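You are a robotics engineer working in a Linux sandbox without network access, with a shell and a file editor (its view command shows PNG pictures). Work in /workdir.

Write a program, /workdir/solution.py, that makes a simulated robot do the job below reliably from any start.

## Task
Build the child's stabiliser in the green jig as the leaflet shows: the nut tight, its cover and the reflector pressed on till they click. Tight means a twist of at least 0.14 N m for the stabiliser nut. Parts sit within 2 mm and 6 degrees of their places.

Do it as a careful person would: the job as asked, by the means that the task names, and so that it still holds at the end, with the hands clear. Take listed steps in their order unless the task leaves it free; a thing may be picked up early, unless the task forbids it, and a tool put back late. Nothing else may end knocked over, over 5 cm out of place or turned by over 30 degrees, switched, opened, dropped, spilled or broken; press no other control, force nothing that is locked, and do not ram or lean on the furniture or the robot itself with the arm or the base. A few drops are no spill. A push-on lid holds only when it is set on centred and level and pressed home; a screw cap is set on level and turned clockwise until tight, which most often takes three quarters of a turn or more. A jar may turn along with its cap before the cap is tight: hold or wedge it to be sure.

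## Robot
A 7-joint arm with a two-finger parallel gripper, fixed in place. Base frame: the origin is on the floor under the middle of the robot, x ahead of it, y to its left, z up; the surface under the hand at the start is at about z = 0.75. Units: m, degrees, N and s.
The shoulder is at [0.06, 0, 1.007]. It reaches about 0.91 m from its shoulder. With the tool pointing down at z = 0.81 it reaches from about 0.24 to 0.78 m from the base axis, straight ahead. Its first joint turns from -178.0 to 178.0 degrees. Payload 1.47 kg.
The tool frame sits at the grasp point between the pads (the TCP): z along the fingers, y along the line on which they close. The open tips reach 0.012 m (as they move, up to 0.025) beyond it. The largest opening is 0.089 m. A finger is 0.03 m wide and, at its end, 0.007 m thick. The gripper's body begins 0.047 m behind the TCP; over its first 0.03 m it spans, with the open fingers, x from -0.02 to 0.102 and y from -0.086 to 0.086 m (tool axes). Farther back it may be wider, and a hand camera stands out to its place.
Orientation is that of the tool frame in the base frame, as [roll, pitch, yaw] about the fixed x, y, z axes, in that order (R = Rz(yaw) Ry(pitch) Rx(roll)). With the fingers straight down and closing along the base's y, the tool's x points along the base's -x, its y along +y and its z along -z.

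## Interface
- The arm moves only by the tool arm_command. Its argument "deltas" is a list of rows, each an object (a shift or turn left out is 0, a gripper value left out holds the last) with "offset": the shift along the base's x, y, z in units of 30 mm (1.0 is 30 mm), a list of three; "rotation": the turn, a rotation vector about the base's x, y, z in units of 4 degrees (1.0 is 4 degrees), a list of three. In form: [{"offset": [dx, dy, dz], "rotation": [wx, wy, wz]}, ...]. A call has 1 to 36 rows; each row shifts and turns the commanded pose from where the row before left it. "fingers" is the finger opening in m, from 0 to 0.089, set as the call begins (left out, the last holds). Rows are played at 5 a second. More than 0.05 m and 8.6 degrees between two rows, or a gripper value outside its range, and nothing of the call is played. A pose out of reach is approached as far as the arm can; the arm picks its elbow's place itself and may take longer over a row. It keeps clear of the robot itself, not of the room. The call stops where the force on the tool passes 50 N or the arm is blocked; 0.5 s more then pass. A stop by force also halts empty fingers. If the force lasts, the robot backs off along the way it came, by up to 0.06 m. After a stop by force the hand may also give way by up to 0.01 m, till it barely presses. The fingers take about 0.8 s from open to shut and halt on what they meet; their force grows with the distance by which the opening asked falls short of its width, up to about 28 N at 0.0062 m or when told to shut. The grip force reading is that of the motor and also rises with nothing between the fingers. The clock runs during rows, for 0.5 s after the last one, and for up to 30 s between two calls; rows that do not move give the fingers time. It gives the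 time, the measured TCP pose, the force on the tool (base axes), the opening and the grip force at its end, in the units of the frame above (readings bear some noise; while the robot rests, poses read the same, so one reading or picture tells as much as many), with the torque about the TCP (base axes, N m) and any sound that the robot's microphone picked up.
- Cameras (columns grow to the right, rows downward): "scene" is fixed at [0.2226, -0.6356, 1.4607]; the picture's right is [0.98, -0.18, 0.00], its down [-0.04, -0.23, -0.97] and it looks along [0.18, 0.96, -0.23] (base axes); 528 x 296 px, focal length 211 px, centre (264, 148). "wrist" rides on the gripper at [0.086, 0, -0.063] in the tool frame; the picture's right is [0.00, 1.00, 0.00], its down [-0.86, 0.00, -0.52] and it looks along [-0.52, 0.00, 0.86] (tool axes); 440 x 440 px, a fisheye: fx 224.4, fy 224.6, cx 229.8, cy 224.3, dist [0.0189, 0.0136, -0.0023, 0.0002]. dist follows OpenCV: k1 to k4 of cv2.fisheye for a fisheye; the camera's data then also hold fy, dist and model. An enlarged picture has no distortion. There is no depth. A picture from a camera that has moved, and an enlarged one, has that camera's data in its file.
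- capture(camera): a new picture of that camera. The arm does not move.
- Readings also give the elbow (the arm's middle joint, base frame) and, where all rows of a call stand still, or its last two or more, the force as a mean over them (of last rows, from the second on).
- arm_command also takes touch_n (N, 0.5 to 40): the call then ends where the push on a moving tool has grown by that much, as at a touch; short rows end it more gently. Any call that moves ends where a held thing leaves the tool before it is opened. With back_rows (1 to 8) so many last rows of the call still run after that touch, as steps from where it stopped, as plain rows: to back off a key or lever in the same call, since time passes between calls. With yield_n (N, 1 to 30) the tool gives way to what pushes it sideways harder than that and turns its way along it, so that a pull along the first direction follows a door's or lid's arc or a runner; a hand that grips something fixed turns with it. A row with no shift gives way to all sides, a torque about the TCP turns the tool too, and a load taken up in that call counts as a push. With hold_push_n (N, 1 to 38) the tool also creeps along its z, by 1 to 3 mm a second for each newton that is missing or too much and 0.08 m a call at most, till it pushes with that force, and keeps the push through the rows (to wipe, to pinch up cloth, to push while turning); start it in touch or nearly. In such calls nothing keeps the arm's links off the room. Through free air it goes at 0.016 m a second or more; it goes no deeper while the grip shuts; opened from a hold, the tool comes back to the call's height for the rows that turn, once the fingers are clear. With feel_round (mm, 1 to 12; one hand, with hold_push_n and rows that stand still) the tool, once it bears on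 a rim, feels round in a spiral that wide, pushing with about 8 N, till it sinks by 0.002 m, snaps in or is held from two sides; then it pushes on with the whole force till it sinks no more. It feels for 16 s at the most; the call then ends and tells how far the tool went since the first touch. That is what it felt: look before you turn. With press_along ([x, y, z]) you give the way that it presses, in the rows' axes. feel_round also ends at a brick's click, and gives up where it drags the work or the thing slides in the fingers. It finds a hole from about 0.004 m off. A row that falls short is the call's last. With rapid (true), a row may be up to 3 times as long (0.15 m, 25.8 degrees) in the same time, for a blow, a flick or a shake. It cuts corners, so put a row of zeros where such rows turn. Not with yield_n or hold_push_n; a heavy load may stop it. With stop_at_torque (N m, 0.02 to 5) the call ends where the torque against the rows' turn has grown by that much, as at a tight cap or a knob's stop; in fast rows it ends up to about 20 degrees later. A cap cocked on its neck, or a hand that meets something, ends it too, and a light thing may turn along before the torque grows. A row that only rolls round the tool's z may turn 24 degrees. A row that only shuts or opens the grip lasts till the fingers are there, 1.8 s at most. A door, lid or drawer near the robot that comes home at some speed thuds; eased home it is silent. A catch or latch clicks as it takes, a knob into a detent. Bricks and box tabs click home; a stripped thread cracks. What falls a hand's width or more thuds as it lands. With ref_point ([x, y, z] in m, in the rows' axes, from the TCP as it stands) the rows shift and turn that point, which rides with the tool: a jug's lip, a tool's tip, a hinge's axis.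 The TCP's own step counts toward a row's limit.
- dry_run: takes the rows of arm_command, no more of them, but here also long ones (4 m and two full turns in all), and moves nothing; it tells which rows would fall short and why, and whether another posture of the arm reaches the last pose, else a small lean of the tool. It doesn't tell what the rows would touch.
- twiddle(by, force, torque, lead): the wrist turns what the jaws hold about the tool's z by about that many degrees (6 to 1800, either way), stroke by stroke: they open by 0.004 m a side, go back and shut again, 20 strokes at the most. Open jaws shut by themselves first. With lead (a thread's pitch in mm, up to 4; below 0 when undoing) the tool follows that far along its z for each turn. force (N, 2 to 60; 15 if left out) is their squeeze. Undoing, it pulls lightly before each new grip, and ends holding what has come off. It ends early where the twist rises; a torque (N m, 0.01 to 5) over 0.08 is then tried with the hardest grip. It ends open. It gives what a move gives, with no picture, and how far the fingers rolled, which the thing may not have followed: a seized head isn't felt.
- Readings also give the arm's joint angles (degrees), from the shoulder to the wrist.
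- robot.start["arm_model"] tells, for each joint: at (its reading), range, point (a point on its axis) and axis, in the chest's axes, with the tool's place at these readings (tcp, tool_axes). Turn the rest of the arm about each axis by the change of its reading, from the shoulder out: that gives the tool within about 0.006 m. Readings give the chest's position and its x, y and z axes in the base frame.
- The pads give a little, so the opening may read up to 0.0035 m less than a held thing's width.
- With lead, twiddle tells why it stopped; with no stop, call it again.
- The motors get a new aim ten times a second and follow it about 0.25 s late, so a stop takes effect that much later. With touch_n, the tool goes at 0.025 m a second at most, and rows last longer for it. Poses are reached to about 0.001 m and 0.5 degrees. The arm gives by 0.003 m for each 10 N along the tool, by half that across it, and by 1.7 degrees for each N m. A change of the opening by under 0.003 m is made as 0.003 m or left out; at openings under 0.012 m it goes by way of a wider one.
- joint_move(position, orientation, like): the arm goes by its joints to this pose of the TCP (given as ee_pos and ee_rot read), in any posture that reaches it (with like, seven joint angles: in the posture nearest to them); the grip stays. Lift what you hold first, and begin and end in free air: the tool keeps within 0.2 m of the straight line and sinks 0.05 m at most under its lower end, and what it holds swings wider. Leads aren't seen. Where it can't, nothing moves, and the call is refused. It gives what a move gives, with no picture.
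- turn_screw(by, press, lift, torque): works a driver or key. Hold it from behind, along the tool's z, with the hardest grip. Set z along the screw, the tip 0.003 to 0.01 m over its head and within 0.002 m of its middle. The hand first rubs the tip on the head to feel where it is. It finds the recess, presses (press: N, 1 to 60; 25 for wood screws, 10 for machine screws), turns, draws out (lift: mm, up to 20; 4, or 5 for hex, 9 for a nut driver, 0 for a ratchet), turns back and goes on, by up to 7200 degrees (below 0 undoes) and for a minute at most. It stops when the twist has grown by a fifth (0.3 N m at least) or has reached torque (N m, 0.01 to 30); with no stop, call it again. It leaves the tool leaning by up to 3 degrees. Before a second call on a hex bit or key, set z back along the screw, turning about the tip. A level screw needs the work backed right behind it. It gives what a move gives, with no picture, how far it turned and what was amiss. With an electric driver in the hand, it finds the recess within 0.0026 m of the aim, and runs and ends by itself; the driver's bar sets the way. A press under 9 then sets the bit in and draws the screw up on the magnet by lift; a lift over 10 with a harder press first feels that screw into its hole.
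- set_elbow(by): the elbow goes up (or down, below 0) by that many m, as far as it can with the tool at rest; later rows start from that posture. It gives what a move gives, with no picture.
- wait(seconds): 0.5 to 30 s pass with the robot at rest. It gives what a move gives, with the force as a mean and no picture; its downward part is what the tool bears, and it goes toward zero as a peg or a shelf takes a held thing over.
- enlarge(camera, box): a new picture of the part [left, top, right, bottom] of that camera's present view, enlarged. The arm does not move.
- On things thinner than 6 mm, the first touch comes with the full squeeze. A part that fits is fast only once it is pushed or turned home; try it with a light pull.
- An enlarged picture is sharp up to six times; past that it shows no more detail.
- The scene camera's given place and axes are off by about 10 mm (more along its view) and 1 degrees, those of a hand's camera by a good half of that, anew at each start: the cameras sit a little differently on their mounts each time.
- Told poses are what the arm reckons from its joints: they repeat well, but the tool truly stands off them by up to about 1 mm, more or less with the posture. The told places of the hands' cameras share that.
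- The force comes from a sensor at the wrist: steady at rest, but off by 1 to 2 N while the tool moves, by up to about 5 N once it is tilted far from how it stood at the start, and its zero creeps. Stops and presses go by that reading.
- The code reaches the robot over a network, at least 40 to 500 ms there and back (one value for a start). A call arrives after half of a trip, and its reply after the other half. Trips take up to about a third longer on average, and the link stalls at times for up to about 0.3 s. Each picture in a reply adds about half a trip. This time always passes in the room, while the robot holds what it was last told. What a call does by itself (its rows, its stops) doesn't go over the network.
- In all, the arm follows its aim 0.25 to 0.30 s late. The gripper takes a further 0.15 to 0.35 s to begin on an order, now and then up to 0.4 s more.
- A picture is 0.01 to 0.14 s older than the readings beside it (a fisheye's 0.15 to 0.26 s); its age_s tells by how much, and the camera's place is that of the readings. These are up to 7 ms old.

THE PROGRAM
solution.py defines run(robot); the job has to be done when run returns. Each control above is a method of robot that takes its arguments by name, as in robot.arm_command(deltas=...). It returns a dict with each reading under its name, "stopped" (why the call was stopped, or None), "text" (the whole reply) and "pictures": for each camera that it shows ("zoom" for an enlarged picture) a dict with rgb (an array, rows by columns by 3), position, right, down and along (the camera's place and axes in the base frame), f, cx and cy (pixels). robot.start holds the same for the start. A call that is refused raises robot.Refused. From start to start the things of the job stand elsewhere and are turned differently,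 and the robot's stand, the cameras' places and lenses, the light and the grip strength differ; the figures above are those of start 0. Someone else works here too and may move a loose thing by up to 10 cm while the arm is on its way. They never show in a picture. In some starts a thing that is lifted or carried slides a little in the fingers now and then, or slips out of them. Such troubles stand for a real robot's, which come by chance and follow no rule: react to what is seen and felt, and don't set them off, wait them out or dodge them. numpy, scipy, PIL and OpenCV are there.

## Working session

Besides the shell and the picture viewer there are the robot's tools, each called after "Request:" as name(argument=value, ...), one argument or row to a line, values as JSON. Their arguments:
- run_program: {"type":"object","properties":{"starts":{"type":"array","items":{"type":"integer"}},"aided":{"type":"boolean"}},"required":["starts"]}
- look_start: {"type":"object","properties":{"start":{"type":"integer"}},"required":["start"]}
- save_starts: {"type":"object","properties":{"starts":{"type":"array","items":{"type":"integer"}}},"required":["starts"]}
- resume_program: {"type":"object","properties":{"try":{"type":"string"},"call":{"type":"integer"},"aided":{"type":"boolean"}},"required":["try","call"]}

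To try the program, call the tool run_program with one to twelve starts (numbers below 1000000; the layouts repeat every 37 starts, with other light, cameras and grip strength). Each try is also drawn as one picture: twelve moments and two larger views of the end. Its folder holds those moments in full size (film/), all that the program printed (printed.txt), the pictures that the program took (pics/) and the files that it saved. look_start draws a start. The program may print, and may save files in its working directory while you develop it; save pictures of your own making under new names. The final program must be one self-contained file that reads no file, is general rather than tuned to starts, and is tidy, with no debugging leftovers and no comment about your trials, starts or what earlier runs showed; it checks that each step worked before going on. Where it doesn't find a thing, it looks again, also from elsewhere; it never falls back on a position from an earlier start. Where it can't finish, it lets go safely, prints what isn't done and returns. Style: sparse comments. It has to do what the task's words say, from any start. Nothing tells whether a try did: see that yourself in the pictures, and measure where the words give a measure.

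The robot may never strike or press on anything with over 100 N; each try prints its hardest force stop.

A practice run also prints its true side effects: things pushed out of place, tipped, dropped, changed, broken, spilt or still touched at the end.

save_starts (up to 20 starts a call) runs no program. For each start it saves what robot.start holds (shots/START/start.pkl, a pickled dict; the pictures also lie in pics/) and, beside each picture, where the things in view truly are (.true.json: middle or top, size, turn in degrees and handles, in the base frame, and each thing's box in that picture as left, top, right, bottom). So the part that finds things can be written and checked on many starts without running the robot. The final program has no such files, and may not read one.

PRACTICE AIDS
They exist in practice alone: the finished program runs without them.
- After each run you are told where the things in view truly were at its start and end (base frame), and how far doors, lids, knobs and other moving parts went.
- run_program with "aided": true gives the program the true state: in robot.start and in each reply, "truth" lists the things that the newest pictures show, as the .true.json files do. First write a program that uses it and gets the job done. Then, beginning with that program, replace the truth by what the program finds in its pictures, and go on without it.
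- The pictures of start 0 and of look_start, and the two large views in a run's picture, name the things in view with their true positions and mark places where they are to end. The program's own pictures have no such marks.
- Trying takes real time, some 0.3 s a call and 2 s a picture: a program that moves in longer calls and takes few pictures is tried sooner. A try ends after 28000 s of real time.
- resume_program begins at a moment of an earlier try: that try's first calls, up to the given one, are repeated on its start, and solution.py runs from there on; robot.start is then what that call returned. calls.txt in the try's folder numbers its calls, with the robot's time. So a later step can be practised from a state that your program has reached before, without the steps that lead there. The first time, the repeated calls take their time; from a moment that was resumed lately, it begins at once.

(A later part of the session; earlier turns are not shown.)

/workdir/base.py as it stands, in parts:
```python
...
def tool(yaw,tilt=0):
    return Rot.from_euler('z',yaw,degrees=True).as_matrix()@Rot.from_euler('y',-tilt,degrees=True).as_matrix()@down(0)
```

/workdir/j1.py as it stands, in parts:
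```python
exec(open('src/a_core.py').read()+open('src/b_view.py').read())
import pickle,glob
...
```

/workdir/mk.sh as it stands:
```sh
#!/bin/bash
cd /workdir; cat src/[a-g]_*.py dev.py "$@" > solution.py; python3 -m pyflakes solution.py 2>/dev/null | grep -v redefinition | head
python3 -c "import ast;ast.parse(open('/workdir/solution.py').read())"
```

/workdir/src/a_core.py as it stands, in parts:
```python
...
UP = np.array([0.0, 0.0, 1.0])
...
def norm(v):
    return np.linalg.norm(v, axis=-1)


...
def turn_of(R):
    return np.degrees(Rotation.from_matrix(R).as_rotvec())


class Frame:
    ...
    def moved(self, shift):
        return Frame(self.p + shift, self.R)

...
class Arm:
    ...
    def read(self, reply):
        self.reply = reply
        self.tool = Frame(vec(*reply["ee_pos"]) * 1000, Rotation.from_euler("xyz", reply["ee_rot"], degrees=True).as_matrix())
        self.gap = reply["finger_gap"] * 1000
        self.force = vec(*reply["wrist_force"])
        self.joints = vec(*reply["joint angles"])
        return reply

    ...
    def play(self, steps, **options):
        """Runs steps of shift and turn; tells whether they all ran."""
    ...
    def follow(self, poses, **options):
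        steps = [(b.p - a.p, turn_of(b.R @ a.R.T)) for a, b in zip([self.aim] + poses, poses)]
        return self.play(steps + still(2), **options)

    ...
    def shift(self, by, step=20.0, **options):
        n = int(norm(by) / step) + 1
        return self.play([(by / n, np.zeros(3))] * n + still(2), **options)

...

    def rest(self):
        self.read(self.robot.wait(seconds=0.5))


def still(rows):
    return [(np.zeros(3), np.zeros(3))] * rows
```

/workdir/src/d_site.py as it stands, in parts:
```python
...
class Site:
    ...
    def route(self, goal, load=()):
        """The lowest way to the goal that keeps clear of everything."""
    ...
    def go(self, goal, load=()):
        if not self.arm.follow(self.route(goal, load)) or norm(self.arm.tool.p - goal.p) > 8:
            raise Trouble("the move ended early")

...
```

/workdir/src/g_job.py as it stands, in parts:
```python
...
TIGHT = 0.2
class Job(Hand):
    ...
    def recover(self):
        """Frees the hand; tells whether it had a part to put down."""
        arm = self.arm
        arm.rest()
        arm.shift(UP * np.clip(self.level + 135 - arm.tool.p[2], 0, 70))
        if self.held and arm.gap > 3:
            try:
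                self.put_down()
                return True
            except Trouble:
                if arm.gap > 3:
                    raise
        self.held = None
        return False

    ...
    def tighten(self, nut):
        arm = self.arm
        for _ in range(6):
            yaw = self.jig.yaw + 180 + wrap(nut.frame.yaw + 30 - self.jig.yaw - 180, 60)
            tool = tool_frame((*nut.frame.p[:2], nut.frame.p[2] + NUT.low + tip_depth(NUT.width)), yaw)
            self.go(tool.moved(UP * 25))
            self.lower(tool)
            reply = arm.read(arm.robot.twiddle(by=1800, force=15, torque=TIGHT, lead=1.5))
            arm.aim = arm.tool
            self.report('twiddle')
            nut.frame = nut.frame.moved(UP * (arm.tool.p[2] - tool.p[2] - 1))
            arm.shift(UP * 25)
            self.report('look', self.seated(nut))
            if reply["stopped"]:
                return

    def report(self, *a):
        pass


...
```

```bash
cd /workdir; grep -v "^     o" runs/020_start13/log.txt | cut -c1-220 | head -90 | tail -72; echo; grep -A14 "mount nut" runs/020_start7/log.txt | tail -3 | cut -c1-200;  grep -A8 twiddle runs/020_start7/log.txt | cut -c1-220 | head -20
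```

```text
      reply 206.0  {'the tool went since the first touch': [-0.0001, -0.0008, -0.006]}
   felt foot [-0.4  0.4 10.8] F [-2.5 -0.2  7.4] gap 9.9  {'the tool went since the first touch': [-0.0001, -0.0008, -0.006]}
   in foot [-0.5  0.4 10.8] F [-3.4 -0.9  9.9] gap 9.9  {}
   look (array([-0.2,  0.4, 12.5]), np.float32(0.93))
  plan_pick cpu 0.3 nut angles [-90.   0.] gap 31 room 8.0 pad [-5.   0.  21.1]
[212s] mount first washer
[212s] pick washer
  measure cpu 0.2 true-est [-0.2  1.1  0.1] tilt 0 est 0
  plan_pick cpu 0.2 washer angles [120.   0.] gap 39 room 7.8 pad [ 0.   0.  20.4]
  regauge cpu 0.1 true-est [-1.6  1.1  1. ] tilt 1 est 0 gap 24.8
  regauge cpu 0.1 true-est [-2.   1.2  1.6] tilt 1 est 0 gap 24.8
  regauge cpu 0.1 true-est [-2.3  0.8  1.9] tilt 1 est 0 gap 24.8
   in foot [ 0.3 -0.  21.1] F [-0.2 -0.3  0.6] gap 24.8  {}
   look (array([-0.1, -0.1, 17.2]), np.float32(0.79))
  plan_pick cpu 0.3 nut angles [-90.   0.] gap 31 room 8.0 pad [-5.   0.  21.1]
[257s] mount bush
[257s] pick bush
  measure cpu 0.1 true-est [-0.5  0.6  0.1] tilt 0 est 0
  plan_pick cpu 0.1 bush angles [120.   0.] gap 29 room 8.0 pad [ 0.  0. 11.]
  regauge cpu 0.0 true-est [-1.5  0.6  0.2] tilt 0 est 0 gap 14.9
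  regauge cpu 0.1 true-est [-1.4  0.6  0.8] tilt 0 est 0 gap 14.9
  regauge cpu 0.1 true-est [-1.1  0.5  0.9] tilt 0 est 0 gap 14.9
   in foot [ 0.5 -0.  21.2] F [-0.3  0.6  0.9] gap 14.9 stopped in row 6: the force on the tool changed by as much as was aske {}
   look (array([-0.1,  0.7, 18.7]), np.float32(0.53))
  plan_pick cpu 0.4 nut angles [-90.   0.] gap 31 room 8.0 pad [-5.   0.  21.1]
[296s] mount wheel
[296s] pick wheel
  measure cpu 0.2 true-est [-1.1  0.2  0.2] tilt 0 est 0
  plan_pick cpu 0.1 wheel angles [120.  30.] gap 44 room 8.0 pad [-9.   0.  20.1]
  regauge cpu 0.1 true-est [-1.2 -0.2  1.5] tilt 0 est 0 gap 29.0
  regauge cpu 0.1 true-est [-0.7 -0.4  0.8] tilt 0 est 0 gap 29.0
  regauge cpu 0.1 true-est [-1.1  0.3  0.8] tilt 0 est 0 gap 29.0
   in foot [-0.4  0.5 20.5] F [0.  0.5 0.7] gap 29.0 stopped in row 7: the force on the tool changed by as much as was aske {}
   look (array([-0.2,  0.9, 20.9]), np.float32(0.73))
[341s] mount second washer
[341s] pick washer
  measure cpu 0.2 true-est [0.5 0.5 0.2] tilt 0 est 0
  plan_pick cpu 0.3 washer angles [110.   0.] gap 39 room 7.7 pad [ 0.   0.  20.4]
  regauge cpu 0.1 true-est [-0.1  0.   0.1] tilt 1 est 0 gap 23.8
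  regauge cpu 0.1 true-est [-0.8 -0.7  0.2] tilt 0 est 0 gap 23.8
  regauge cpu 0.1 true-est [-1.  -0.7 -0.3] tilt 1 est 0 gap 23.8
   in foot [ 0.1  0.4 56.5] F [-0.3  0.2  0.4] gap 23.8  {}
   look (array([ 0.1,  0.3, 55.4]), np.float32(0.74))
[378s] mount leg
[378s] pick leg
  measure cpu 2.7 true-est [-0.7  0.7 -0.2] tilt 0 est 0
  plan_pick cpu 0.1 leg angles [126.   0.] gap 40 room 5.5 pad [ 0.   0.  15.9]
  regauge cpu 0.1 true-est [-1.5  0.1 -0.1] tilt 0 est 0 gap 26.1
  regauge cpu 0.1 true-est [-1.1  0.5 -0.1] tilt 0 est 1 gap 26.1
  regauge cpu 0.1 true-est [-1.5 -0.5 -0. ] tilt 1 est 0 gap 26.1
   in foot [-0.3  0.5 58. ] F [-0.8 -0.4  0.7] gap 26.1 stopped in row 19: the force on the tool changed by as much as was ask {}
   look (array([-0.3,  0.6, 58.2]), np.float32(0.77))
[421s] mount third washer
[421s] pick washer
  measure cpu 0.2 true-est [0.6 0.4 0.2] tilt 0 est 0
  plan_pick cpu 0.4 washer angles [20.  0.] gap 39 room 7.8 pad [ 0.   0.  20.4]
  regauge cpu 0.1 true-est [ 0.2  0.5 -0.2] tilt 1 est 1 gap 24.8
  regauge cpu 0.1 true-est [-0.7  0.1  0. ] tilt 1 est 0 gap 24.8
  regauge cpu 0.1 true-est [-0.6  0.1  0.1] tilt 1 est 0 gap 24.8
   in foot [ 0.   0.2 64. ] F [-0.2 -0.4  0.1] gap 24.8  {}
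   look (array([ 0.2,  0.1, 61.4]), np.float32(0.76))
[462s] mount nut
[462s] pick nut
  measure cpu 0.3 true-est [-0.  -0.7 -0.1] tilt 0 est 0
  plan_pick cpu 0.3 nut angles [-89.   0.] gap 31 room 8.0 pad [ 0.   0.  21.1]
  regauge cpu 0.1 true-est [-1.7 -1.3  0.7] tilt 0 est 0 gap 16.8
  regauge cpu 0.1 true-est [-1.3  0.6  1.6] tilt 0 est 0 gap 16.8
  regauge cpu 0.1 true-est [-1.2  0.9  0.9] tilt 1 est 0 gap 16.8
   in foot [ 0.3 -0.2 72.1] F [-0.4 -0.8  2.9] gap 16.8  {}
   look (array([-0.3,  0.2, 72.7]), np.float32(0.92))
      reply 573.3  {'fingers rolled': 1130.0, 'strokes': 7}
   twiddle foot [ 0.  -2.  67.1] F [-0.3  0.   0.2] gap 26.4  {'fingers rolled': 1130.0, 'strokes': 7}

  regauge cpu 0.1 true-est [-0.6  1.  -0.2] tilt 1 est 0 gap 16.6
   in foot [-0.   0.6 73.5] F [-0.4 -0.1  0.5] gap 16.6 stopped in row 7: the force on the tool changed by as much as was aske {}
     o061 seated nut 0.89 [ 0.2 -0.3 73.7] lean 0 moved [-0.  -0.4  0.1]
   twiddle foot [-0.5 -0.1 69.9] F [-0.5  0.  -0.1] gap 26.2  {'fingers rolled': 1210.0, 'strokes': 7}
     o062 seated nut 0.91 [ 0.  -0.2 69. ] lean 0 moved [-0.1  0.2  0.1]
   look (array([ 0. , -0.2, 69. ]), np.float32(0.91))
      reply 503.3  {'out of reach, approached as far as the arm can': 'row 4 (row 4: joint 7 at its end (1 is at the shoulder); short by 0.0 m and 7.0 degrees)'}
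      reply 504.2  {'out of reach, approached as far as the arm can': 'row 1 (row 1: joint 7 at its end (1 is at the shoulder); short by 0.003 m and 6.0 degrees)'}
      reply 511.2 the jaws are shut, and hold nothing {'fingers rolled': 0.0, 'strokes': 0}
   twiddle foot [-0.7 -1.  93.7] F [-0.5 -0.1  0.2] gap 0.0 the jaws are shut, and hold nothing {'fingers rolled': 0.0, 'strokes': 0}
     o063 seated nut 0.39 [ 0.  -0.2 92.6] lean 0 moved [-0.  -0.  -0.1]
   look (array([ 0. , -0.2, 92.6]), np.float32(0.39))
[513s] mount cover
[513s] pick cover
      reply 514.8  {'out of reach, approached as far as the arm can': 'row 5 (row 5: joint 7 at its end (1 is at the shoulder); short by 0.002 m and 3.0 degrees)'}
  TROUBLE in measure the move ended early
  TROUBLE in pick the move ended early
  TROUBLE in mount the move ended early
```

```bash
cd /workdir; head -20 runs/020_start13/log.txt | tail -12 | cut -c1-200; python3 - <<'EOF'
p='src/a_core.py'; s=open(p).read()
s=s.replace('''    def rest(self):''','''    def twiddle(self, **options):
        """Turns what is between the fingers, then draws them off it and unwinds the wrist."""
        reply = self.read(self.robot.twiddle(**options))
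        self.aim = self.tool
        self.shift(UP * 25)
        excess = self.joints[6] - np.clip(self.joints[6], -100, 100)
        rows = int(abs(excess) / 8) + 1
        self.play([(np.zeros(3), UP * excess / rows)] * rows + still(2))
        return reply

    def rest(self):''')
open(p,'w').write(s)
p='src/d_site.py'; s=open(p).read()
s=s.replace('''        if not self.arm.follow(self.route(goal, load)) or norm(self.arm.tool.p - goal.p) > 8:
''','''        arm = self.arm
        if not arm.follow(self.route(goal, load)) or norm(arm.tool.p - goal.p) + norm(turn_of(arm.tool.R @ goal.R.T)) > 8:
''')
open(p,'w').write(s)
p='src/g_job.py'; s=open(p).read()
s=s.replace('''            reply = arm.read(arm.robot.twiddle(by=1800, force=15, torque=TIGHT, lead=1.5))
            arm.aim = arm.tool
            self.report('twiddle')
            nut.frame = nut.frame.moved(UP * (arm.tool.p[2] - tool.p[2] - 1))
            arm.shift(UP * 25)
''','''            reply = arm.twiddle(by=1800, force=15, torque=TIGHT, lead=1.5)
            nut.frame = nut.frame.moved(UP * (reply["ee_pos"][2] * 1000 - tool.p[2] - 1))
''')
open(p,'w').write(s)
EOF
./mk.sh
```

```text
  survey cpu 35.1 bolt[81,-72,0] wash[264,-68,20] wash[309,-59,20] wash[219,-75,20] bush[-18,-81,0] whee[-336,34,0] leg[212,44,20] nut[-87,46,0] cove[-184,100,0] refl[352,205,0] clutter 384
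  plan_pick cpu 0.2 nut angles [-90.   0.] gap 31 room 8.0 pad [-5.   0.  21.1]
[127s] mount bolt
[127s] pick bolt
     o001 measure bolt 0.85 [ 80.6 -73.5  -0.1] lean 0 moved [-0.2  0.1  0. ]
  measure cpu 0.2 true-est [ 0.6 -0.1 -0.2] tilt 0 est 0
  plan_pick cpu 0.1 bolt angles [110.   0.] gap 24 room 8.0 pad [ 0.   0.  10.9]
     o002 pinpoint bolt 0.59 [ 80.8 -73.    0.6] lean 0 moved [ 0.   0.6 -0.7]
     o003 pinpoint bolt 0.80 [ 80.8 -73.    0.6] lean 0 moved [-0.   0.1  0. ]
     o004 regauge bolt 0.85 [ 80.8 -73.1   0.6] lean 0 moved [-0.3 -0.1  0.1]
  regauge cpu 0.1 true-est [-0.8 -0.4  0.1] tilt 1 est 0 gap 9.9
     o005 regauge bolt 0.93 [ 0.4  0.4 33. ] lean 0 moved [-0.1 -0.   0. ]
```

Request:
run_program(
  starts=[7],
  aided=true,
)

```text
start 7: the program ran to its end; ended at 791 s after 348 calls; force stops 0; side effects: none; picture: runs/021_start7/film.png
truly, at the start (base frame, m): stabiliser axle bolt middle [0.473, 0.285, 0.782], turned -65.0 degrees; stabiliser washer middle [0.576, 0.21, 0.771], turned -37.0 degrees; brass wheel bush middle [0.431, 0.325, 0.767], turned -60.0 degrees; pink stabiliser wheel middle [0.225, 0.644, 0.766], turned -155.0 degrees; stabiliser washer middle [0.612, 0.183, 0.771], turned -37.0 degrees; white stabiliser leg middle [0.707, 0.205, 0.79], turned -49.0 degrees; stabiliser washer middle [0.648, 0.156, 0.771], turned -37.0 degrees; stabiliser nut middle [0.343, 0.517, 0.754], turned 164.0 degrees; black nut cover middle [0.395, 0.533, 0.759], turned 15.0 degrees; round orange reflector middle [0.52, 0.342, 0.765], turned 111.0 degrees; washer peg board middle [0.612, 0.183, 0.762], turned -37.0 degrees
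truly, at the end (base frame, m): pink stabiliser wheel middle [0.459, 0.417, 0.788], turned -165.0 degrees; white stabiliser leg middle [0.514, 0.363, 0.828], turned -45.0 degrees; black nut cover middle [0.46, 0.417, 0.824], turned 69.0 degrees; hub lock nut middle [-0.155, 0.615, 0.754], turned 45.0 degrees; hub shell middle [-0.219, 0.686, 0.792], turned 45.0 degrees
bolt: the reflector is not in the fingers
reflector: the reflector is not where it seemed to be
reflector: the reflector is not where it seemed to be
reflector: the reflector is not where it seemed to be
Not done: reflector (the reflector could not be fitted)
```

```bash
cd /workdir; L=runs/021_start7/log.txt; sed -n 2,22p $L | cut -c1-220; echo ...; sed -n '/mount nut/,$p' $L | cut -c1-220 | sed -n '12,52p'
```

```text
  survey cpu 46.5 bolt[102,-83,0] wash[318,-51,20] wash[273,-57,20] wash[230,-65,20] bush[45,-84,0] whee[-324,-5,0] leg[250,28,20] nut[-153,-11,0] cove[-127,37,0] refl[97,-9,8] clutter 678
  plan_pick cpu 32.5 reflector None
[64s] pick reflector
     o001 measure reflector 1.00 [ 96.  -10.1   7.7] lean 0 moved [-0.1  0.   0.3]
     o002 measure reflector 0.51 [ 93.3 -14.    9.2] lean 29 moved [-0.4  0.7 -0. ]
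  measure cpu 0.4 true-est [-0.9  0.9  0.8] tilt 0 est 0
  plan_pick cpu 0.9 reflector angles [130.   0.] gap 37 room 5.7 pad [ 0.   0.  20.9]
     o003 pinpoint reflector 0.92 [ 96.1 -10.2   8.3] lean 0 moved [-0.  -0.1 -0.6]
     o004 pinpoint reflector 0.93 [ 96.1 -10.3   8.3] lean 0 moved [-0.1 -0.1 -0. ]
  TROUBLE in regauge the reflector is not in the fingers
  TROUBLE in pick the reflector is not in the fingers
[115s] recover
  survey cpu 30.9 bolt[102,-83,0] wash[318,-51,20] wash[273,-57,20] wash[228,-63,20] bush[45,-84,0] whee[-324,-5,0] leg[250,31,20] nut[-153,-11,0] cove[-129,37,0] refl[40,-5,8] clutter 649
[144s] pick reflector
     o005 measure reflector 1.00 [42.  -6.2  7.7] lean 0 moved [ 0.1 -0.1  0.3]
     o006 measure reflector 0.53 [39.3 -9.6  9.2] lean 29 moved [-0.2  0.2  0.1]
  measure cpu 0.3 true-est [-0.4  0.9  0.7] tilt 0 est 0
  plan_pick cpu 0.8 reflector angles [120.   0.] gap 37 room 5.7 pad [ 0.   0.  20.9]
     o007 pinpoint reflector 0.89 [41.9 -6.3  8.3] lean 0 moved [-0.  -0.1 -0.6]
     o008 pinpoint reflector 0.83 [41.9 -6.5  8.4] lean 0 moved [-0.1 -0.2 -0. ]
     o009 regauge reflector 0.54 [41.9 -6.1  8.2] lean 0 moved [ 0.3 -0.  -0. ]
...
     o065 regauge nut 0.87 [ 0.2 -0.4 78.2] lean 0 moved [-0.  0. -0.]
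  regauge cpu 0.1 true-est [-1.1  1.3  0.3] tilt 0 est 0 gap 16.6
   in foot [ 0.3  0.1 73.5] F [-0.4  0.2  0.4] gap 16.6 stopped in row 7: the force on the tool changed by as much as was aske {}
     o066 seated nut 0.91 [-0.4 -0.3 74.1] lean 0 moved [ 0.2 -0.5 -0.1]
   look (array([-0.4, -0.3, 74.1]), np.float32(0.91))
      reply 577.8  {'fingers rolled': 1210.0, 'strokes': 7}
     o067 seated nut 0.71 [-0.2  0.2 68.6] lean 0 moved [-0.  -0.6 -0.2]
   look (array([-0.2,  0.2, 68.6]), np.float32(0.71))
      reply 652.6 the twist at the wrist rose to the torque asked for {'fingers rolled': 934.0, 'strokes': 7}
     o068 seated nut 0.83 [ 0.1  0.  64.8] lean 0 moved [ 0.2  0.2 -0.2]
   look (array([ 0.1,  0. , 64.8]), np.float32(0.83))
[655s] mount cover
[655s] pick cover
     o069 measure cover 1.00 [-127.6   36.1    0. ] lean 0 moved [-0.1 -0.  -0.1]
  measure cpu 0.2 true-est [-0.6  1.   0.6] tilt 0 est 0
  plan_pick cpu 0.1 cover angles [80.  0.] gap 40 room 8.0 pad [ 0.   0.  17.9]
     o070 pinpoint cover 0.96 [-127.6   36.     1. ] lean 0 moved [-0.1 -0.  -1. ]
     o071 pinpoint cover 0.94 [-127.5   35.9    1. ] lean 0 moved [-0.2 -0.   0. ]
     o072 regauge cover 0.97 [-127.    36.5    0.8] lean 0 moved [0.2 0.2 0.2]
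  regauge cpu 0.0 true-est [-0.3  1.2 -0.2] tilt 0 est 0 gap 25.6
     o073 regauge cover 0.98 [ 1.2 -0.8 91.8] lean 1 moved [-0.3 -0.   0.2]
  regauge cpu 0.0 true-est [-0.5  1.2  0.8] tilt 0 est 1 gap 25.6
     o074 regauge cover 0.96 [ 0.5 -0.3 79.5] lean 0 moved [-0.1 -0.   0.1]
  regauge cpu 0.1 true-est [-1.4  1.4  0.2] tilt 0 est 0 gap 25.6
   touch foot [-0.   0.5 66.5] F [-0.8 -0.3  0.9] gap 25.6 stopped in row 12: the force on the tool changed by as much as was ask {}
      reply 694.3  {'heard': 'snap'}
   press foot [ 0.3  1.7 63. ] F [-4.3 -4.3 16.4] gap 25.6  {'heard': 'snap'}
   in foot [ 0.3  1.7 63. ] F [-4.3 -4.3 16.4] gap 25.6  {'heard': 'snap'}
     o075 seated cover 1.00 [ 0.7 -0.1 65.1] lean 0 moved [-0.6 -0.1  0.9]
   look (array([ 0.7, -0.1, 65.1]), np.float32(1.0))
[699s] mount reflector
[699s] pick reflector
     o076 measure reflector 0.42 [-99.1 -51.7   0. ] lean 0 moved [ 0.9 -0.7  0.2]
     o077 measure reflector 0.43 [-103.9  -49.2    1.3] lean 29 moved [ 0.7 -0.6  0.2]
  TROUBLE in measure the reflector is not where it seemed to be
  TROUBLE in pick the reflector is not where it seemed to be
  TROUBLE in mount the reflector is not where it seemed to be
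[702s] recover
  survey cpu 1.7 refl[389,44,1]^29 clutter 609
[730s] mount reflector
[730s] pick reflector
```

View /workdir/runs/021_start7/film.png

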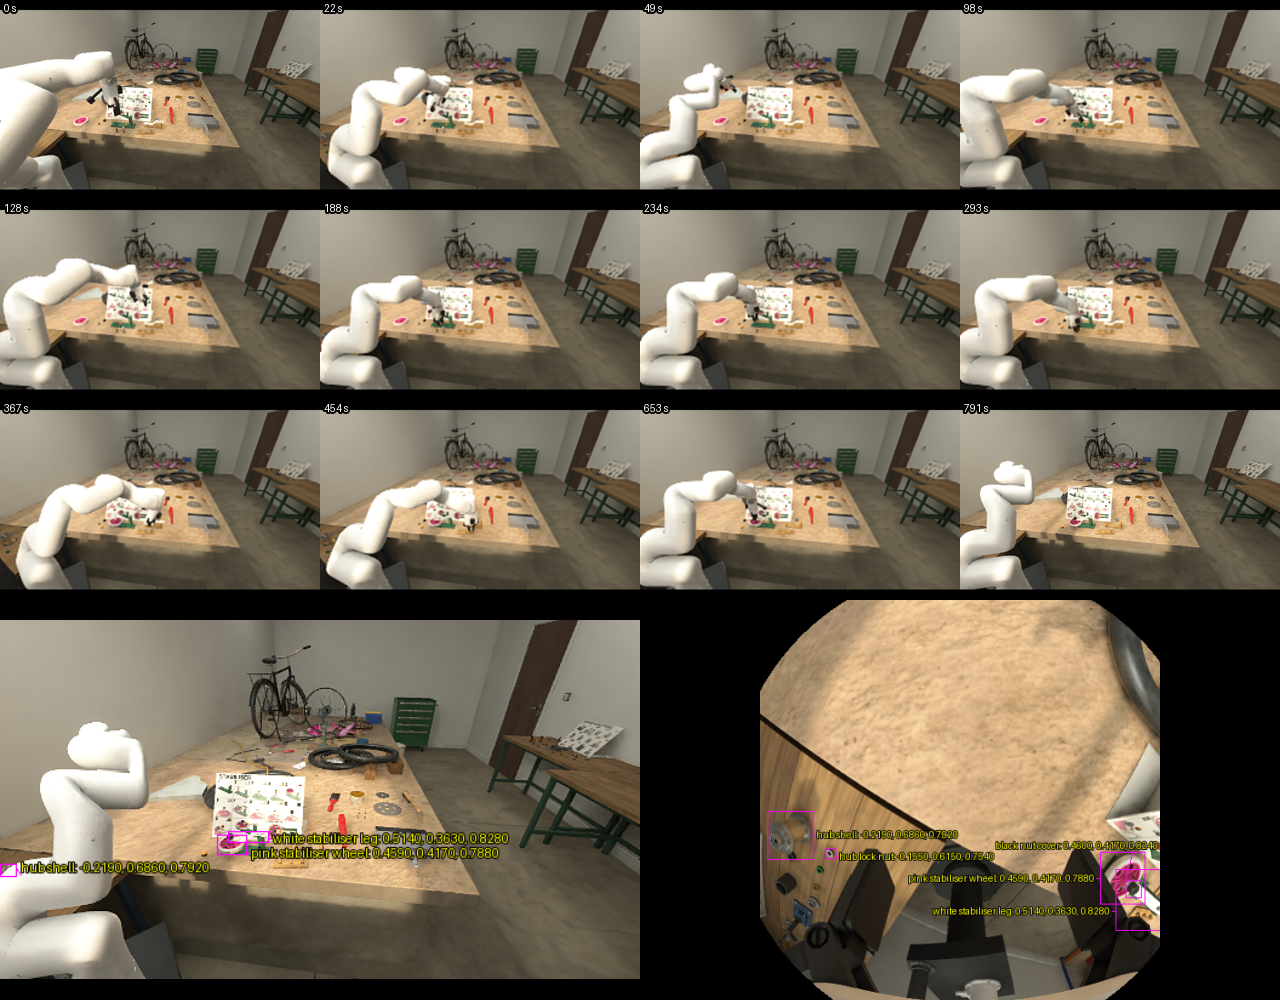

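```bash
cd /workdir; ls; cat mk.sh; wc -l src/*.py dev.py; cat src/a_core.py src/b_view.py
```

```text
ba.pkl
ba.py
base.py
c1.py
c2.py
c3.py
c4.py
c5.py
c6.py
c7.py
d1.py
d2.py
dev.py
j1.py
jigfit.pkl
lay.py
m2.py
m3.py
m4.py
m5.py
m6.py
m7.py
meas.py
mk.sh
mont.py
off.py
p1.py
p2.py
p3.py
pics
runs
shots
solution.py
src
src_old
start0
t1.py
t2.py
t3.py
t4.py
t5.py
t6.py
t7.py
t8.py
t9.py
#!/bin/bash
cd /workdir; cat src/[a-g]_*.py dev.py "$@" > solution.py; python3 -m pyflakes solution.py 2>/dev/null | grep -v redefinition | head
python3 -c "import ast;ast.parse(open('/workdir/solution.py').read())"
  302 src/a_core.py
  186 src/b_view.py
   75 src/c_things.py
  190 src/c_units.py
  175 src/d_site.py
  117 src/e_find.py
  179 src/f_hand.py
  155 src/g_job.py
   69 dev.py
 1448 total
"""Builds the child's stabiliser in the green jig. Lengths are in mm, angles in degrees."""
from collections import namedtuple
from functools import lru_cache
from itertools import product

import cv2
import numpy as np
from scipy.optimize import least_squares
from scipy.spatial import cKDTree
from scipy.spatial.transform import Rotation

UP = np.array([0.0, 0.0, 1.0])
OPEN = 88.0


class Trouble(Exception):
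    """A step did not work."""


# ---------------------------------------------------------------- geometry

def vec(*xs):
    return np.array(xs, float)


def norm(v):
    return np.linalg.norm(v, axis=-1)


def wrap(angle, period=360.0):
    return (angle + period / 2) % period - period / 2


def bearing(v):
    return np.degrees(np.arctan2(v[1], v[0]))


def turn(*rotvec):
    return cv2.Rodrigues(np.radians(vec(*rotvec)))[0]


def turn_of(R):
    return np.degrees(Rotation.from_matrix(R).as_rotvec())


class Frame:
    def __init__(self, p, R=np.eye(3)):
        self.p, self.R = np.array(p, float), R

    def __call__(self, *local):
        return np.asarray(local[0] if len(local) == 1 else local, float) @ self.R.T + self.p

    def __mul__(self, other):
        return Frame(self(other.p), self.R @ other.R)

    def local(self, points):
        return (points - self.p) @ self.R

    def inverse(self):
        return Frame(-self.p @ self.R, self.R.T)

    def moved(self, shift):
        return Frame(self.p + shift, self.R)

    @property
    def yaw(self):
        return bearing(self.R[:, 0])

    @property
    def lean(self):
        return np.degrees(np.arccos(np.clip(self.R[2, 2], -1, 1)))


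def upright(p, yaw=0.0):
    return Frame(p, turn(0, 0, yaw))


def tool_frame(p, yaw, tilt=0.0):
    """Fingers down with the camera towards yaw; a tilt swings the camera over the fingertips."""
    return Frame(p, turn(0, 0, yaw) @ turn(0, -tilt, 0) @ np.diag([1.0, -1.0, -1.0]))


def tool_angles(tool):
    yaw = wrap(bearing(tool.R[:, 1]) + 90)
    return yaw, np.degrees(np.arctan2(tool.R[2, 0], -tool.R[2, 2]))


def box_distance(points, middle, half):
    out = np.abs(points - middle) - half
    return norm(np.maximum(out, 0)) + np.minimum(out.max(-1), 0)


class Box:
    def __init__(self, x, y, z, frame=Frame((0, 0, 0))):
        self.span, self.frame = np.sort(vec(x, y, z)), frame
        self.middle, self.half = self.span.mean(1), np.ptp(self.span, axis=1) / 2

    def at(self, frame):
        return Box(*self.span, frame * self.frame)

    def distance(self, points):
        return box_distance(self.frame.local(points), self.middle, self.half)

    def hides(self, eye, points, margin=0.0):
        eye = self.frame.local(eye)
        way = self.frame.local(points) - eye + 1e-9
        a, b = (self.span[:, 0] - margin - eye) / way, (self.span[:, 1] + margin - eye) / way
        return np.maximum(np.minimum(a, b).max(-1), 0) < np.minimum(np.maximum(a, b).min(-1), 1)

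    def skin(self, step=6.0):
        axes = [np.linspace(lo, hi, int(np.ceil((hi - lo) / step)) + 1) for lo, hi in self.span]
        grid = np.stack(np.meshgrid(*axes), -1).reshape(-1, 3)
        return self.frame(grid[((grid == self.span[:, 0]) | (grid == self.span[:, 1])).any(1)])


def drum(radius, low, high):
    """Points on the wall and top of an upright cylinder."""
    rims = [(radius, z) for z in np.linspace(low, high, int((high - low) / 6) + 2)]
    rims += [(r, high) for r in np.arange(0.1, radius, 6)]
    return np.vstack([ring(r, z, int(r * 1.5) + 6)[:, :3] for r, z in rims])


# Outlines are rows of a point and its tangent.
def ring(radius, z, n=48, start=0.0, end=360.0, x=0.0):
    a = np.radians(start + (np.arange(n) + 0.5) * (end - start) / n)
    return np.c_[x + radius * np.cos(a), radius * np.sin(a), np.full(n, z), -np.sin(a), np.cos(a), np.zeros(n)]


def line(a, b, n=10):
    a, b = vec(*a), vec(*b)
    return np.c_[a + np.linspace(0.1, 0.9, n)[:, None] * (b - a), np.tile((b - a) / norm(b - a), (n, 1))]


def hexagon(flats, z):
    corners = ring(flats / 3 ** 0.5, z, 6)[:, :3]
    return np.vstack([line(corners[k - 1], corners[k], 8) for k in range(6)])


def facing(outline, eye):
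    """Which points of an anticlockwise outline lie on a wall that the eye sees."""
    return (np.cross(outline[:, 3:], UP) * (eye - outline[:, :3])).sum(1) > 0


def near_side(outline, eye):
    return outline[facing(outline, eye)]


def far_side(outline, eye):
    return outline[~facing(outline, eye)]


def flanks(radius, low, high, eye, n=12):
    """The two side lines of an upright cylinder."""
    away = np.hypot(eye[0], eye[1])
    if away < radius + 25:
        return np.zeros((0, 6))
    angles = np.radians(bearing(eye)) + vec(-1, 1) * np.arccos(radius / away)
    feet = radius * np.c_[np.cos(angles), np.sin(angles)]
    return np.vstack([line((*f, low), (*f, high), n) for f in feet])


# ---------------------------------------------------------------- the arm

def tip_depth(gap):
    """How far the fingertips reach beyond the tool's origin."""
    return np.sqrt(55.0 ** 2 - (gap / 2 - 9.0) ** 2) - 30.0


@lru_cache(None)
def hand_boxes(gap):
    """The fingers, then the gripper's body, the wrist and the camera."""
    tip, inner, boxes = tip_depth(gap), gap / 2, []
    for x, thick, z in ((15.5, 8, (tip - 16, tip)), (16, 15, (tip - 44, tip - 16)), (17, 32, (-50, tip - 44)),
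                        (9, 61 - gap * 0.21, (-85, -38))):
        boxes += [Box((-x, x), (side * inner, side * (inner + thick)), z) for side in (-1, 1)]
    return boxes + [Box((-22, 22), (-53, 53), (-78, -47)), Box((-28, 28), (-53, 53), (-95, -78)),
                    Box((-39, 39), (-53, 53), (-160, -95)), Box((-62, -30), (-18, 18), (-130, -78)),
                    Box((-48, 48), (-62, 62), (-300, -160)),
                    Box((66, 108), (-15, 15), (-88, -46)), Box((30, 90), (-7, 7), (-125, -70))]


class Arm:
    def __init__(self, robot):
        self.robot = robot
        self.read(robot.start)
        self.aim = self.tool
        model = robot.start["arm_model"]
        chest = vec(*robot.start["chest position"]) * 1000
        self.zero, self.limits = vec(*model["at"]), np.array(model["range"])
        self.pivots = np.array(model["point"]) * 1000 + chest
        self.axes = np.array(model["axis"]) / norm(np.array(model["axis"]))[:, None]
        self.home = Frame(vec(*model["tcp"]) * 1000 + chest, self.tool.R)
        self.shoulder = self.pivots[0]

    def read(self, reply):
        self.reply = reply
        self.tool = Frame(vec(*reply["ee_pos"]) * 1000, Rotation.from_euler("xyz", reply["ee_rot"], degrees=True).as_matrix())
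        self.gap = reply["finger_gap"] * 1000
        self.force = vec(*reply["wrist_force"])
        self.joints = vec(*reply["joint angles"])
        return reply

    def forward(self, joints):
        chain, pivots, axes = Frame((0, 0, 0)), [], []
        for pivot, axis, angle in zip(self.pivots, self.axes, joints - self.zero):
            pivots.append(chain(pivot))
            axes.append(chain.R @ axis)
            R = turn(*axis * angle)
            chain = chain * Frame(pivot - R @ pivot, R)
        return chain * self.home, np.array(pivots), np.array(axes)

    def wrist_roll(self, tool):
        return wrap(bearing(tool.p - self.shoulder) - tool_angles(tool)[0])

    def wrist_point(self, tool):
        flange = tool(0, 0, -247)
        out = flange - self.shoulder
        out -= tool.R[:, 2] * (out @ tool.R[:, 2])
        return flange - 76 * out / norm(out)

    def stretch(self, tool):
        return norm(self.wrist_point(tool) - self.shoulder)

    def reaches(self, tool):
        return 215 < self.stretch(tool) < 641 and abs(self.wrist_roll(tool)) < 158

    def pulled_in(self, tool):
        inward = (self.shoulder - tool.p) * (1, 1, 0)
        for _ in range(4):
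            tool = tool.moved(inward / norm(inward) * max(0, self.stretch(tool) - 640) * 1.2)
        return tool

    def posture(self, tool):
        """Joint angles for the pose with the elbow up."""
        joints = vec(bearing(tool.p - self.shoulder), 20, 0, 90, 0, 70, self.wrist_roll(tool))
        for _ in range(40):
            now, pivots, axes = self.forward(joints)
            miss = np.r_[tool.p - now.p, 300 * np.radians(turn_of(tool.R @ now.R.T))]
            J = np.r_[np.cross(axes, now.p - pivots).T, 300 * axes.T]
            step = np.degrees(J.T @ np.linalg.solve(J @ J.T + 100 * np.eye(6), miss))
            joints = np.clip(joints + step * min(1, 20 / (np.abs(step).max() + 1e-9)), *self.limits.T)
        return joints

    def swing_to(self, tool):
        angles = Rotation.from_matrix(tool.R).as_euler("xyz", degrees=True)
        self.read(self.robot.joint_move(position=(tool.p / 1000).tolist(), orientation=angles.tolist(),
                                        like=self.posture(tool).tolist()))
        self.aim = self.tool

    def between(self, a, b, step, angle=8.0):
        """Poses from a to b that turn the way round the wrist allows."""
        (yaw_a, tilt_a), (yaw_b, tilt_b) = tool_angles(a), tool_angles(b)
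        sweep = wrap(bearing(b.p - self.shoulder) - bearing(a.p - self.shoulder)) - self.wrist_roll(b) + self.wrist_roll(a)
        n = int(max(norm(b.p - a.p) / step, np.hypot(sweep, tilt_b - tilt_a) / angle)) + 1
        return [tool_frame(a.p + (b.p - a.p) * k / n, yaw_a + sweep * k / n, tilt_a + (tilt_b - tilt_a) * k / n)
                for k in range(1, n)] + [b]

    def play(self, steps, **options):
        """Runs steps of shift and turn; tells whether they all ran."""
        rows = [{"offset": (shift / 30).tolist(), "rotation": (spin / 4).tolist()} for shift, spin in steps]
        for k in range(0, len(rows), 36):
            if self.read(self.robot.arm_command(deltas=rows[k:k + 36], **options))["stopped"]:
                self.aim = self.tool
                return False
        # The tool scatters round its aim, so each reading corrects the aim only in part.
        miss = self.tool.p - self.aim.p - sum(shift for shift, _ in steps)
        self.aim = self.tool.moved(-0.7 * miss * (norm(miss) < 2))
        return True

    def follow(self, poses, **options):
        steps = [(b.p - a.p, turn_of(b.R @ a.R.T)) for a, b in zip([self.aim] + poses, poses)]
        return self.play(steps + still(2), **options)

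    def move(self, tool, step=35.0, **options):
        return self.follow(self.between(self.aim, tool, step), **options)

    def shift(self, by, step=20.0, **options):
        n = int(norm(by) / step) + 1
        return self.play([(by / n, np.zeros(3))] * n + still(2), **options)

    def fingers(self, gap):
        rows = 4 + int(abs(gap - self.gap) / 20)
        self.play(still(rows), fingers=min(gap, OPEN) / 1000)

    def twiddle(self, **options):
        """Turns what is between the fingers, then draws them off it and unwinds the wrist."""
        reply = self.read(self.robot.twiddle(**options))
        self.aim = self.tool
        self.shift(UP * 25)
        excess = self.joints[6] - np.clip(self.joints[6], -100, 100)
        rows = int(abs(excess) / 8) + 1
        self.play([(np.zeros(3), UP * excess / rows)] * rows + still(2))
        return reply

    def rest(self):
        self.read(self.robot.wait(seconds=0.5))


def still(rows):
    return [(np.zeros(3), np.zeros(3))] * rows


# ---------------------------------------------------------------- pictures

class View:
    """A picture from the hand camera, whose told place is corrected by the mount error."""

    def __init__(self, picture, tool, gap, error):
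        self.rgb = picture["rgb"]
        self.smooth = cv2.GaussianBlur(self.rgb.astype(np.float32), (0, 0), 0.8)
        u, _, v = np.linalg.svd(np.c_[picture["right"], picture["down"], picture["along"]])
        self.told = Frame(vec(*picture["position"]) * 1000, u @ v)
        self.focal = vec(picture["f"], picture.get("fy", picture["f"]))
        self.centre = vec(picture["cx"], picture["cy"]) - 0.5
        self.dist = picture.get("dist")
        self.tool, self.gap = tool, gap
        self.eye = self.told * error

    def project(self, points, eye=None):
        d = (eye or self.eye).local(points)
        if self.dist is None:
            return d[..., :2] / np.maximum(d[..., 2:], 1e-3) * self.focal + self.centre
        r = norm(d[..., :2])[..., None] + 1e-9
        t = np.arctan2(r, d[..., 2:])
        return d[..., :2] / r * t * np.polyval([*self.dist[::-1], 1], t * t) * self.focal + self.centre

    def sample(self, image, pixels):
        flat = pixels.reshape(-1, pixels.shape[-2], 2).astype(np.float32)
        values = cv2.remap(image, flat, None, cv2.INTER_LINEAR, borderMode=cv2.BORDER_REPLICATE)
        return values.reshape(pixels.shape[:-1] + image.shape[2:])

    def shows(self, points, boxes=(), margin=1.0):
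        pixels = self.project(points)
        seen = ((pixels > 3) & (pixels < vec(*self.rgb.shape[1::-1]) - 4)).all(-1)
        if self.dist is not None:
            seen &= norm(pixels - self.centre) < 225
        for box in hand_boxes(round(self.gap))[:9]:
            seen &= ~box.at(self.tool).hides(self.eye.p, points, margin)
        for box in boxes:
            seen &= ~box.hides(self.eye.p, points)
        return seen

    def scale(self, point):
        """Pixels to the millimetre at this point."""
        return self.focal[0] / (norm(point - self.eye.p) if self.dist is not None else self.eye.local(point)[2])

    def steps_across(self, points, tangents, reach):
        """The picture's colour steps along the outline's normals, out to reach pixels."""
        pixels = self.project(points)
        along = self.project(points + 0.1 * tangents) - pixels
        along /= norm(along)[:, None] + 1e-9
        across = along[:, ::-1] * (1, -1)
        offsets = np.arange(-np.ceil(reach) - 1.5, np.ceil(reach) + 2, 0.5)
        lines = pixels[:, None] + offsets[:, None] * across[:, None]
        colour = sum(self.sample(self.smooth, lines + k * along[:, None]) for k in (-1.5, 0, 1.5)) / 3
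        steps = norm(colour[:, 2:] - colour[:, :-2]) * 150 / (colour[:, 1:-1].mean(2) + 60)
        return pixels, across, offsets[1:-1], steps

    def edges(self, points, tangents, reach):
        """The nearest strong edge across each point: its pixel, normal and weight."""
        reach = max(2.0, reach * self.scale(points.mean(0)))
        pixels, across, offsets, steps = self.steps_across(points, tangents, reach)
        mid = steps[:, 1:-1]
        peak = (mid >= steps[:, 2:]) & (mid >= steps[:, :-2])
        k = np.argmax(peak * np.sqrt(mid) * np.exp(-0.5 * (offsets[1:-1] / reach) ** 2), 1)
        row = np.arange(len(k))
        a, b, c = steps[row, k], steps[row, k + 1], steps[row, k + 2]
        offset = offsets[k + 1] + 0.25 * (a - c) / np.minimum(a - 2 * b + c, -1e-6)
        return pixels + offset[:, None] * across, across, peak[row, k] * np.clip((b - 2) / 6, 0, 1)

    def outline(self, shape, frame, boxes=()):
        edges = shape(frame.local(self.eye.p))
        return edges[self.shows(frame(edges[:, :3]), boxes)]


def search(view, shape, frames, shifts, boxes=()):
    """Of the frames, each with any of the shifts, the one that lays the shape on the most edges."""
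    brightness = view.smooth.mean(2, keepdims=True) + 60
    dx, dy = (cv2.Sobel(view.smooth, cv2.CV_32F, *order) / 8 * 150 / brightness for order in ((1, 0), (0, 1)))
    tensor = cv2.GaussianBlur(np.dstack([(dx * dx).sum(2), (dx * dy).sum(2), (dy * dy).sum(2)]), (0, 0), 1.0)
    best = (-np.inf, frames[0])
    for frame in frames:
        edges = view.outline(shape, frame, boxes)
        if len(edges) < 12:
            continue
        points = frame(edges[:, :3])
        along = view.project(points + 0.1 * edges[:, 3:] @ frame.R.T) - view.project(points)
        u, v = (along / (norm(along)[:, None] + 1e-9)).T
        t = view.sample(tensor, view.project(points + shifts[:, None]))
        across = np.sqrt(np.maximum(t[..., 0] * v * v - 2 * t[..., 1] * u * v + t[..., 2] * u * u, 0))
        lengthwise = np.sqrt(np.maximum(t[..., 0] + t[..., 2] - across ** 2, 0))
        score = np.tanh(np.maximum(across - 1.5 * lengthwise, 0) / 6).mean(1)
        if score.max() > best[0]:
            best = (score.max(), frame.moved(shifts[score.argmax()]))
    return best[1]


def spins(frame, angles, pivot=None, axis=UP):
    """The frame turned by each of the angles about an axis through the pivot."""
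    pivot = frame.p if pivot is None else pivot
    return [Frame(pivot, turn(*axis * angle)) * frame.moved(-pivot) for angle in angles]


def grid_of(reach, step, a=(1, 0, 0), b=(0, 1, 0)):
    line_ = np.arange(-int(reach / step), int(reach / step) + 1) * step
    return np.array([i * vec(*a) + j * vec(*b) for i in line_ for j in line_])


def softened(misses, width):
    return np.sign(misses) * width * np.sqrt(np.log1p((misses / width) ** 2))


def match(view, shape, frame, reach, boxes=()):
    """Pairs the outline with edges; gives a function for their distance in mm, and their weights."""
    edges = view.outline(shape, frame, boxes)
    if len(edges) < 8:
        return (lambda frame, eye=None: np.zeros(0)), np.zeros(0)
    pixels, across, weight = view.edges(frame(edges[:, :3]), edges[:, 3:] @ frame.R.T, reach)
    scale = view.scale(frame(edges[:, :3].mean(0)))
    return (lambda frame, eye=None: ((view.project(frame(edges[:, :3]), eye) - pixels) * across).sum(1) / scale), weight


def fit(views, shape, frame, slack, reaches=(1.0, 0.5, 0.3), boxes=(), axes=np.eye(3), prior=None):
    """Lays the shape on the pictures' edges. The slack is the doubt in each shift and turn along the
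    axes. Gives the frame and the share of the outline that was found."""
    slack, prior = vec(*slack), prior or frame

    def posed(x):
        return Frame(prior.p + axes @ (x[:3] * slack[:3]), turn(*axes @ (x[3:] * slack[3:])) @ prior.R)

    x = np.r_[(frame.p - prior.p) @ axes, turn_of(frame.R @ prior.R.T) @ axes] / np.maximum(slack, 1e-9) * (slack > 0)
    for reach in reaches:
        pairs = [match(view, shape, posed(x), reach, boxes) for view in views]
        x = least_squares(lambda x: np.concatenate(
            [softened(miss(posed(x)), reach / 2) * weight / 0.25 for miss, weight in pairs] + [x]), x, method="lm").x
    hits = np.concatenate([(np.abs(miss(posed(x))) < max(0.3, 0.8 / view.scale(frame.p))) * weight
                           for view, (miss, weight) in zip(views, pairs)])
    return posed(x), hits.mean() if len(hits) else 0.0


def ramp(x, low, high):
    return np.clip((x - low) / (high - low), 0, 1)


def tints(rgb):
    """Redness, yellowness and brightness on a log scale."""
    r, g, b = np.moveaxis(np.log(rgb.astype(np.float32) + 10), -1, 0)
    return r - g, g - b, (r + g + b) / 3


def ground(centre, yaw, half_x, half_y, step):
    """A level grid of points."""
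    x, y = np.meshgrid(np.arange(-half_x, half_x + step / 2, step), np.arange(-half_y, half_y + step / 2, step))
    return upright(centre, yaw)(np.dstack([x, y, 0 * x]))


class Camera:
    def __init__(self, arm):
        self.arm = arm
        self.error = Frame((0, 0, 0))
        self.mounts = []
        self.lens = self.view(arm.robot.start["pictures"]["wrist"])

    def view(self, picture):
        view = View(picture, self.arm.tool, self.arm.gap, self.error)
        if len(self.mounts) < 40:
            self.mounts.append(self.arm.tool.inverse() * view.told)
            R = Rotation.from_matrix([m.R for m in self.mounts]).mean().as_matrix()
            self.told_mount = Frame(np.mean([m.p for m in self.mounts], 0), R)
        view.tool = view.told * self.told_mount.inverse()
        return view

    @property
    def mount(self):
        return self.told_mount * self.error

    def wide(self):
        return self.view(self.arm.robot.capture(camera="wrist")["pictures"]["wrist"])

    def close(self, point, radius):
        """An enlarged picture of the ball of this radius round the point."""
        eye = self.arm.tool * self.mount
        half = np.clip(self.lens.focal[0] * np.arctan(radius / norm(point - eye.p)), 32, 130)
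        x, y = np.clip(self.lens.project(point, eye), half, vec(*self.lens.rgb.shape[1::-1]) - half)
        box = [float(c) for c in (x - half, y - half, x + half, y + half)]
        return self.view(self.arm.robot.enlarge(camera="wrist", box=box)["pictures"]["zoom"])
```

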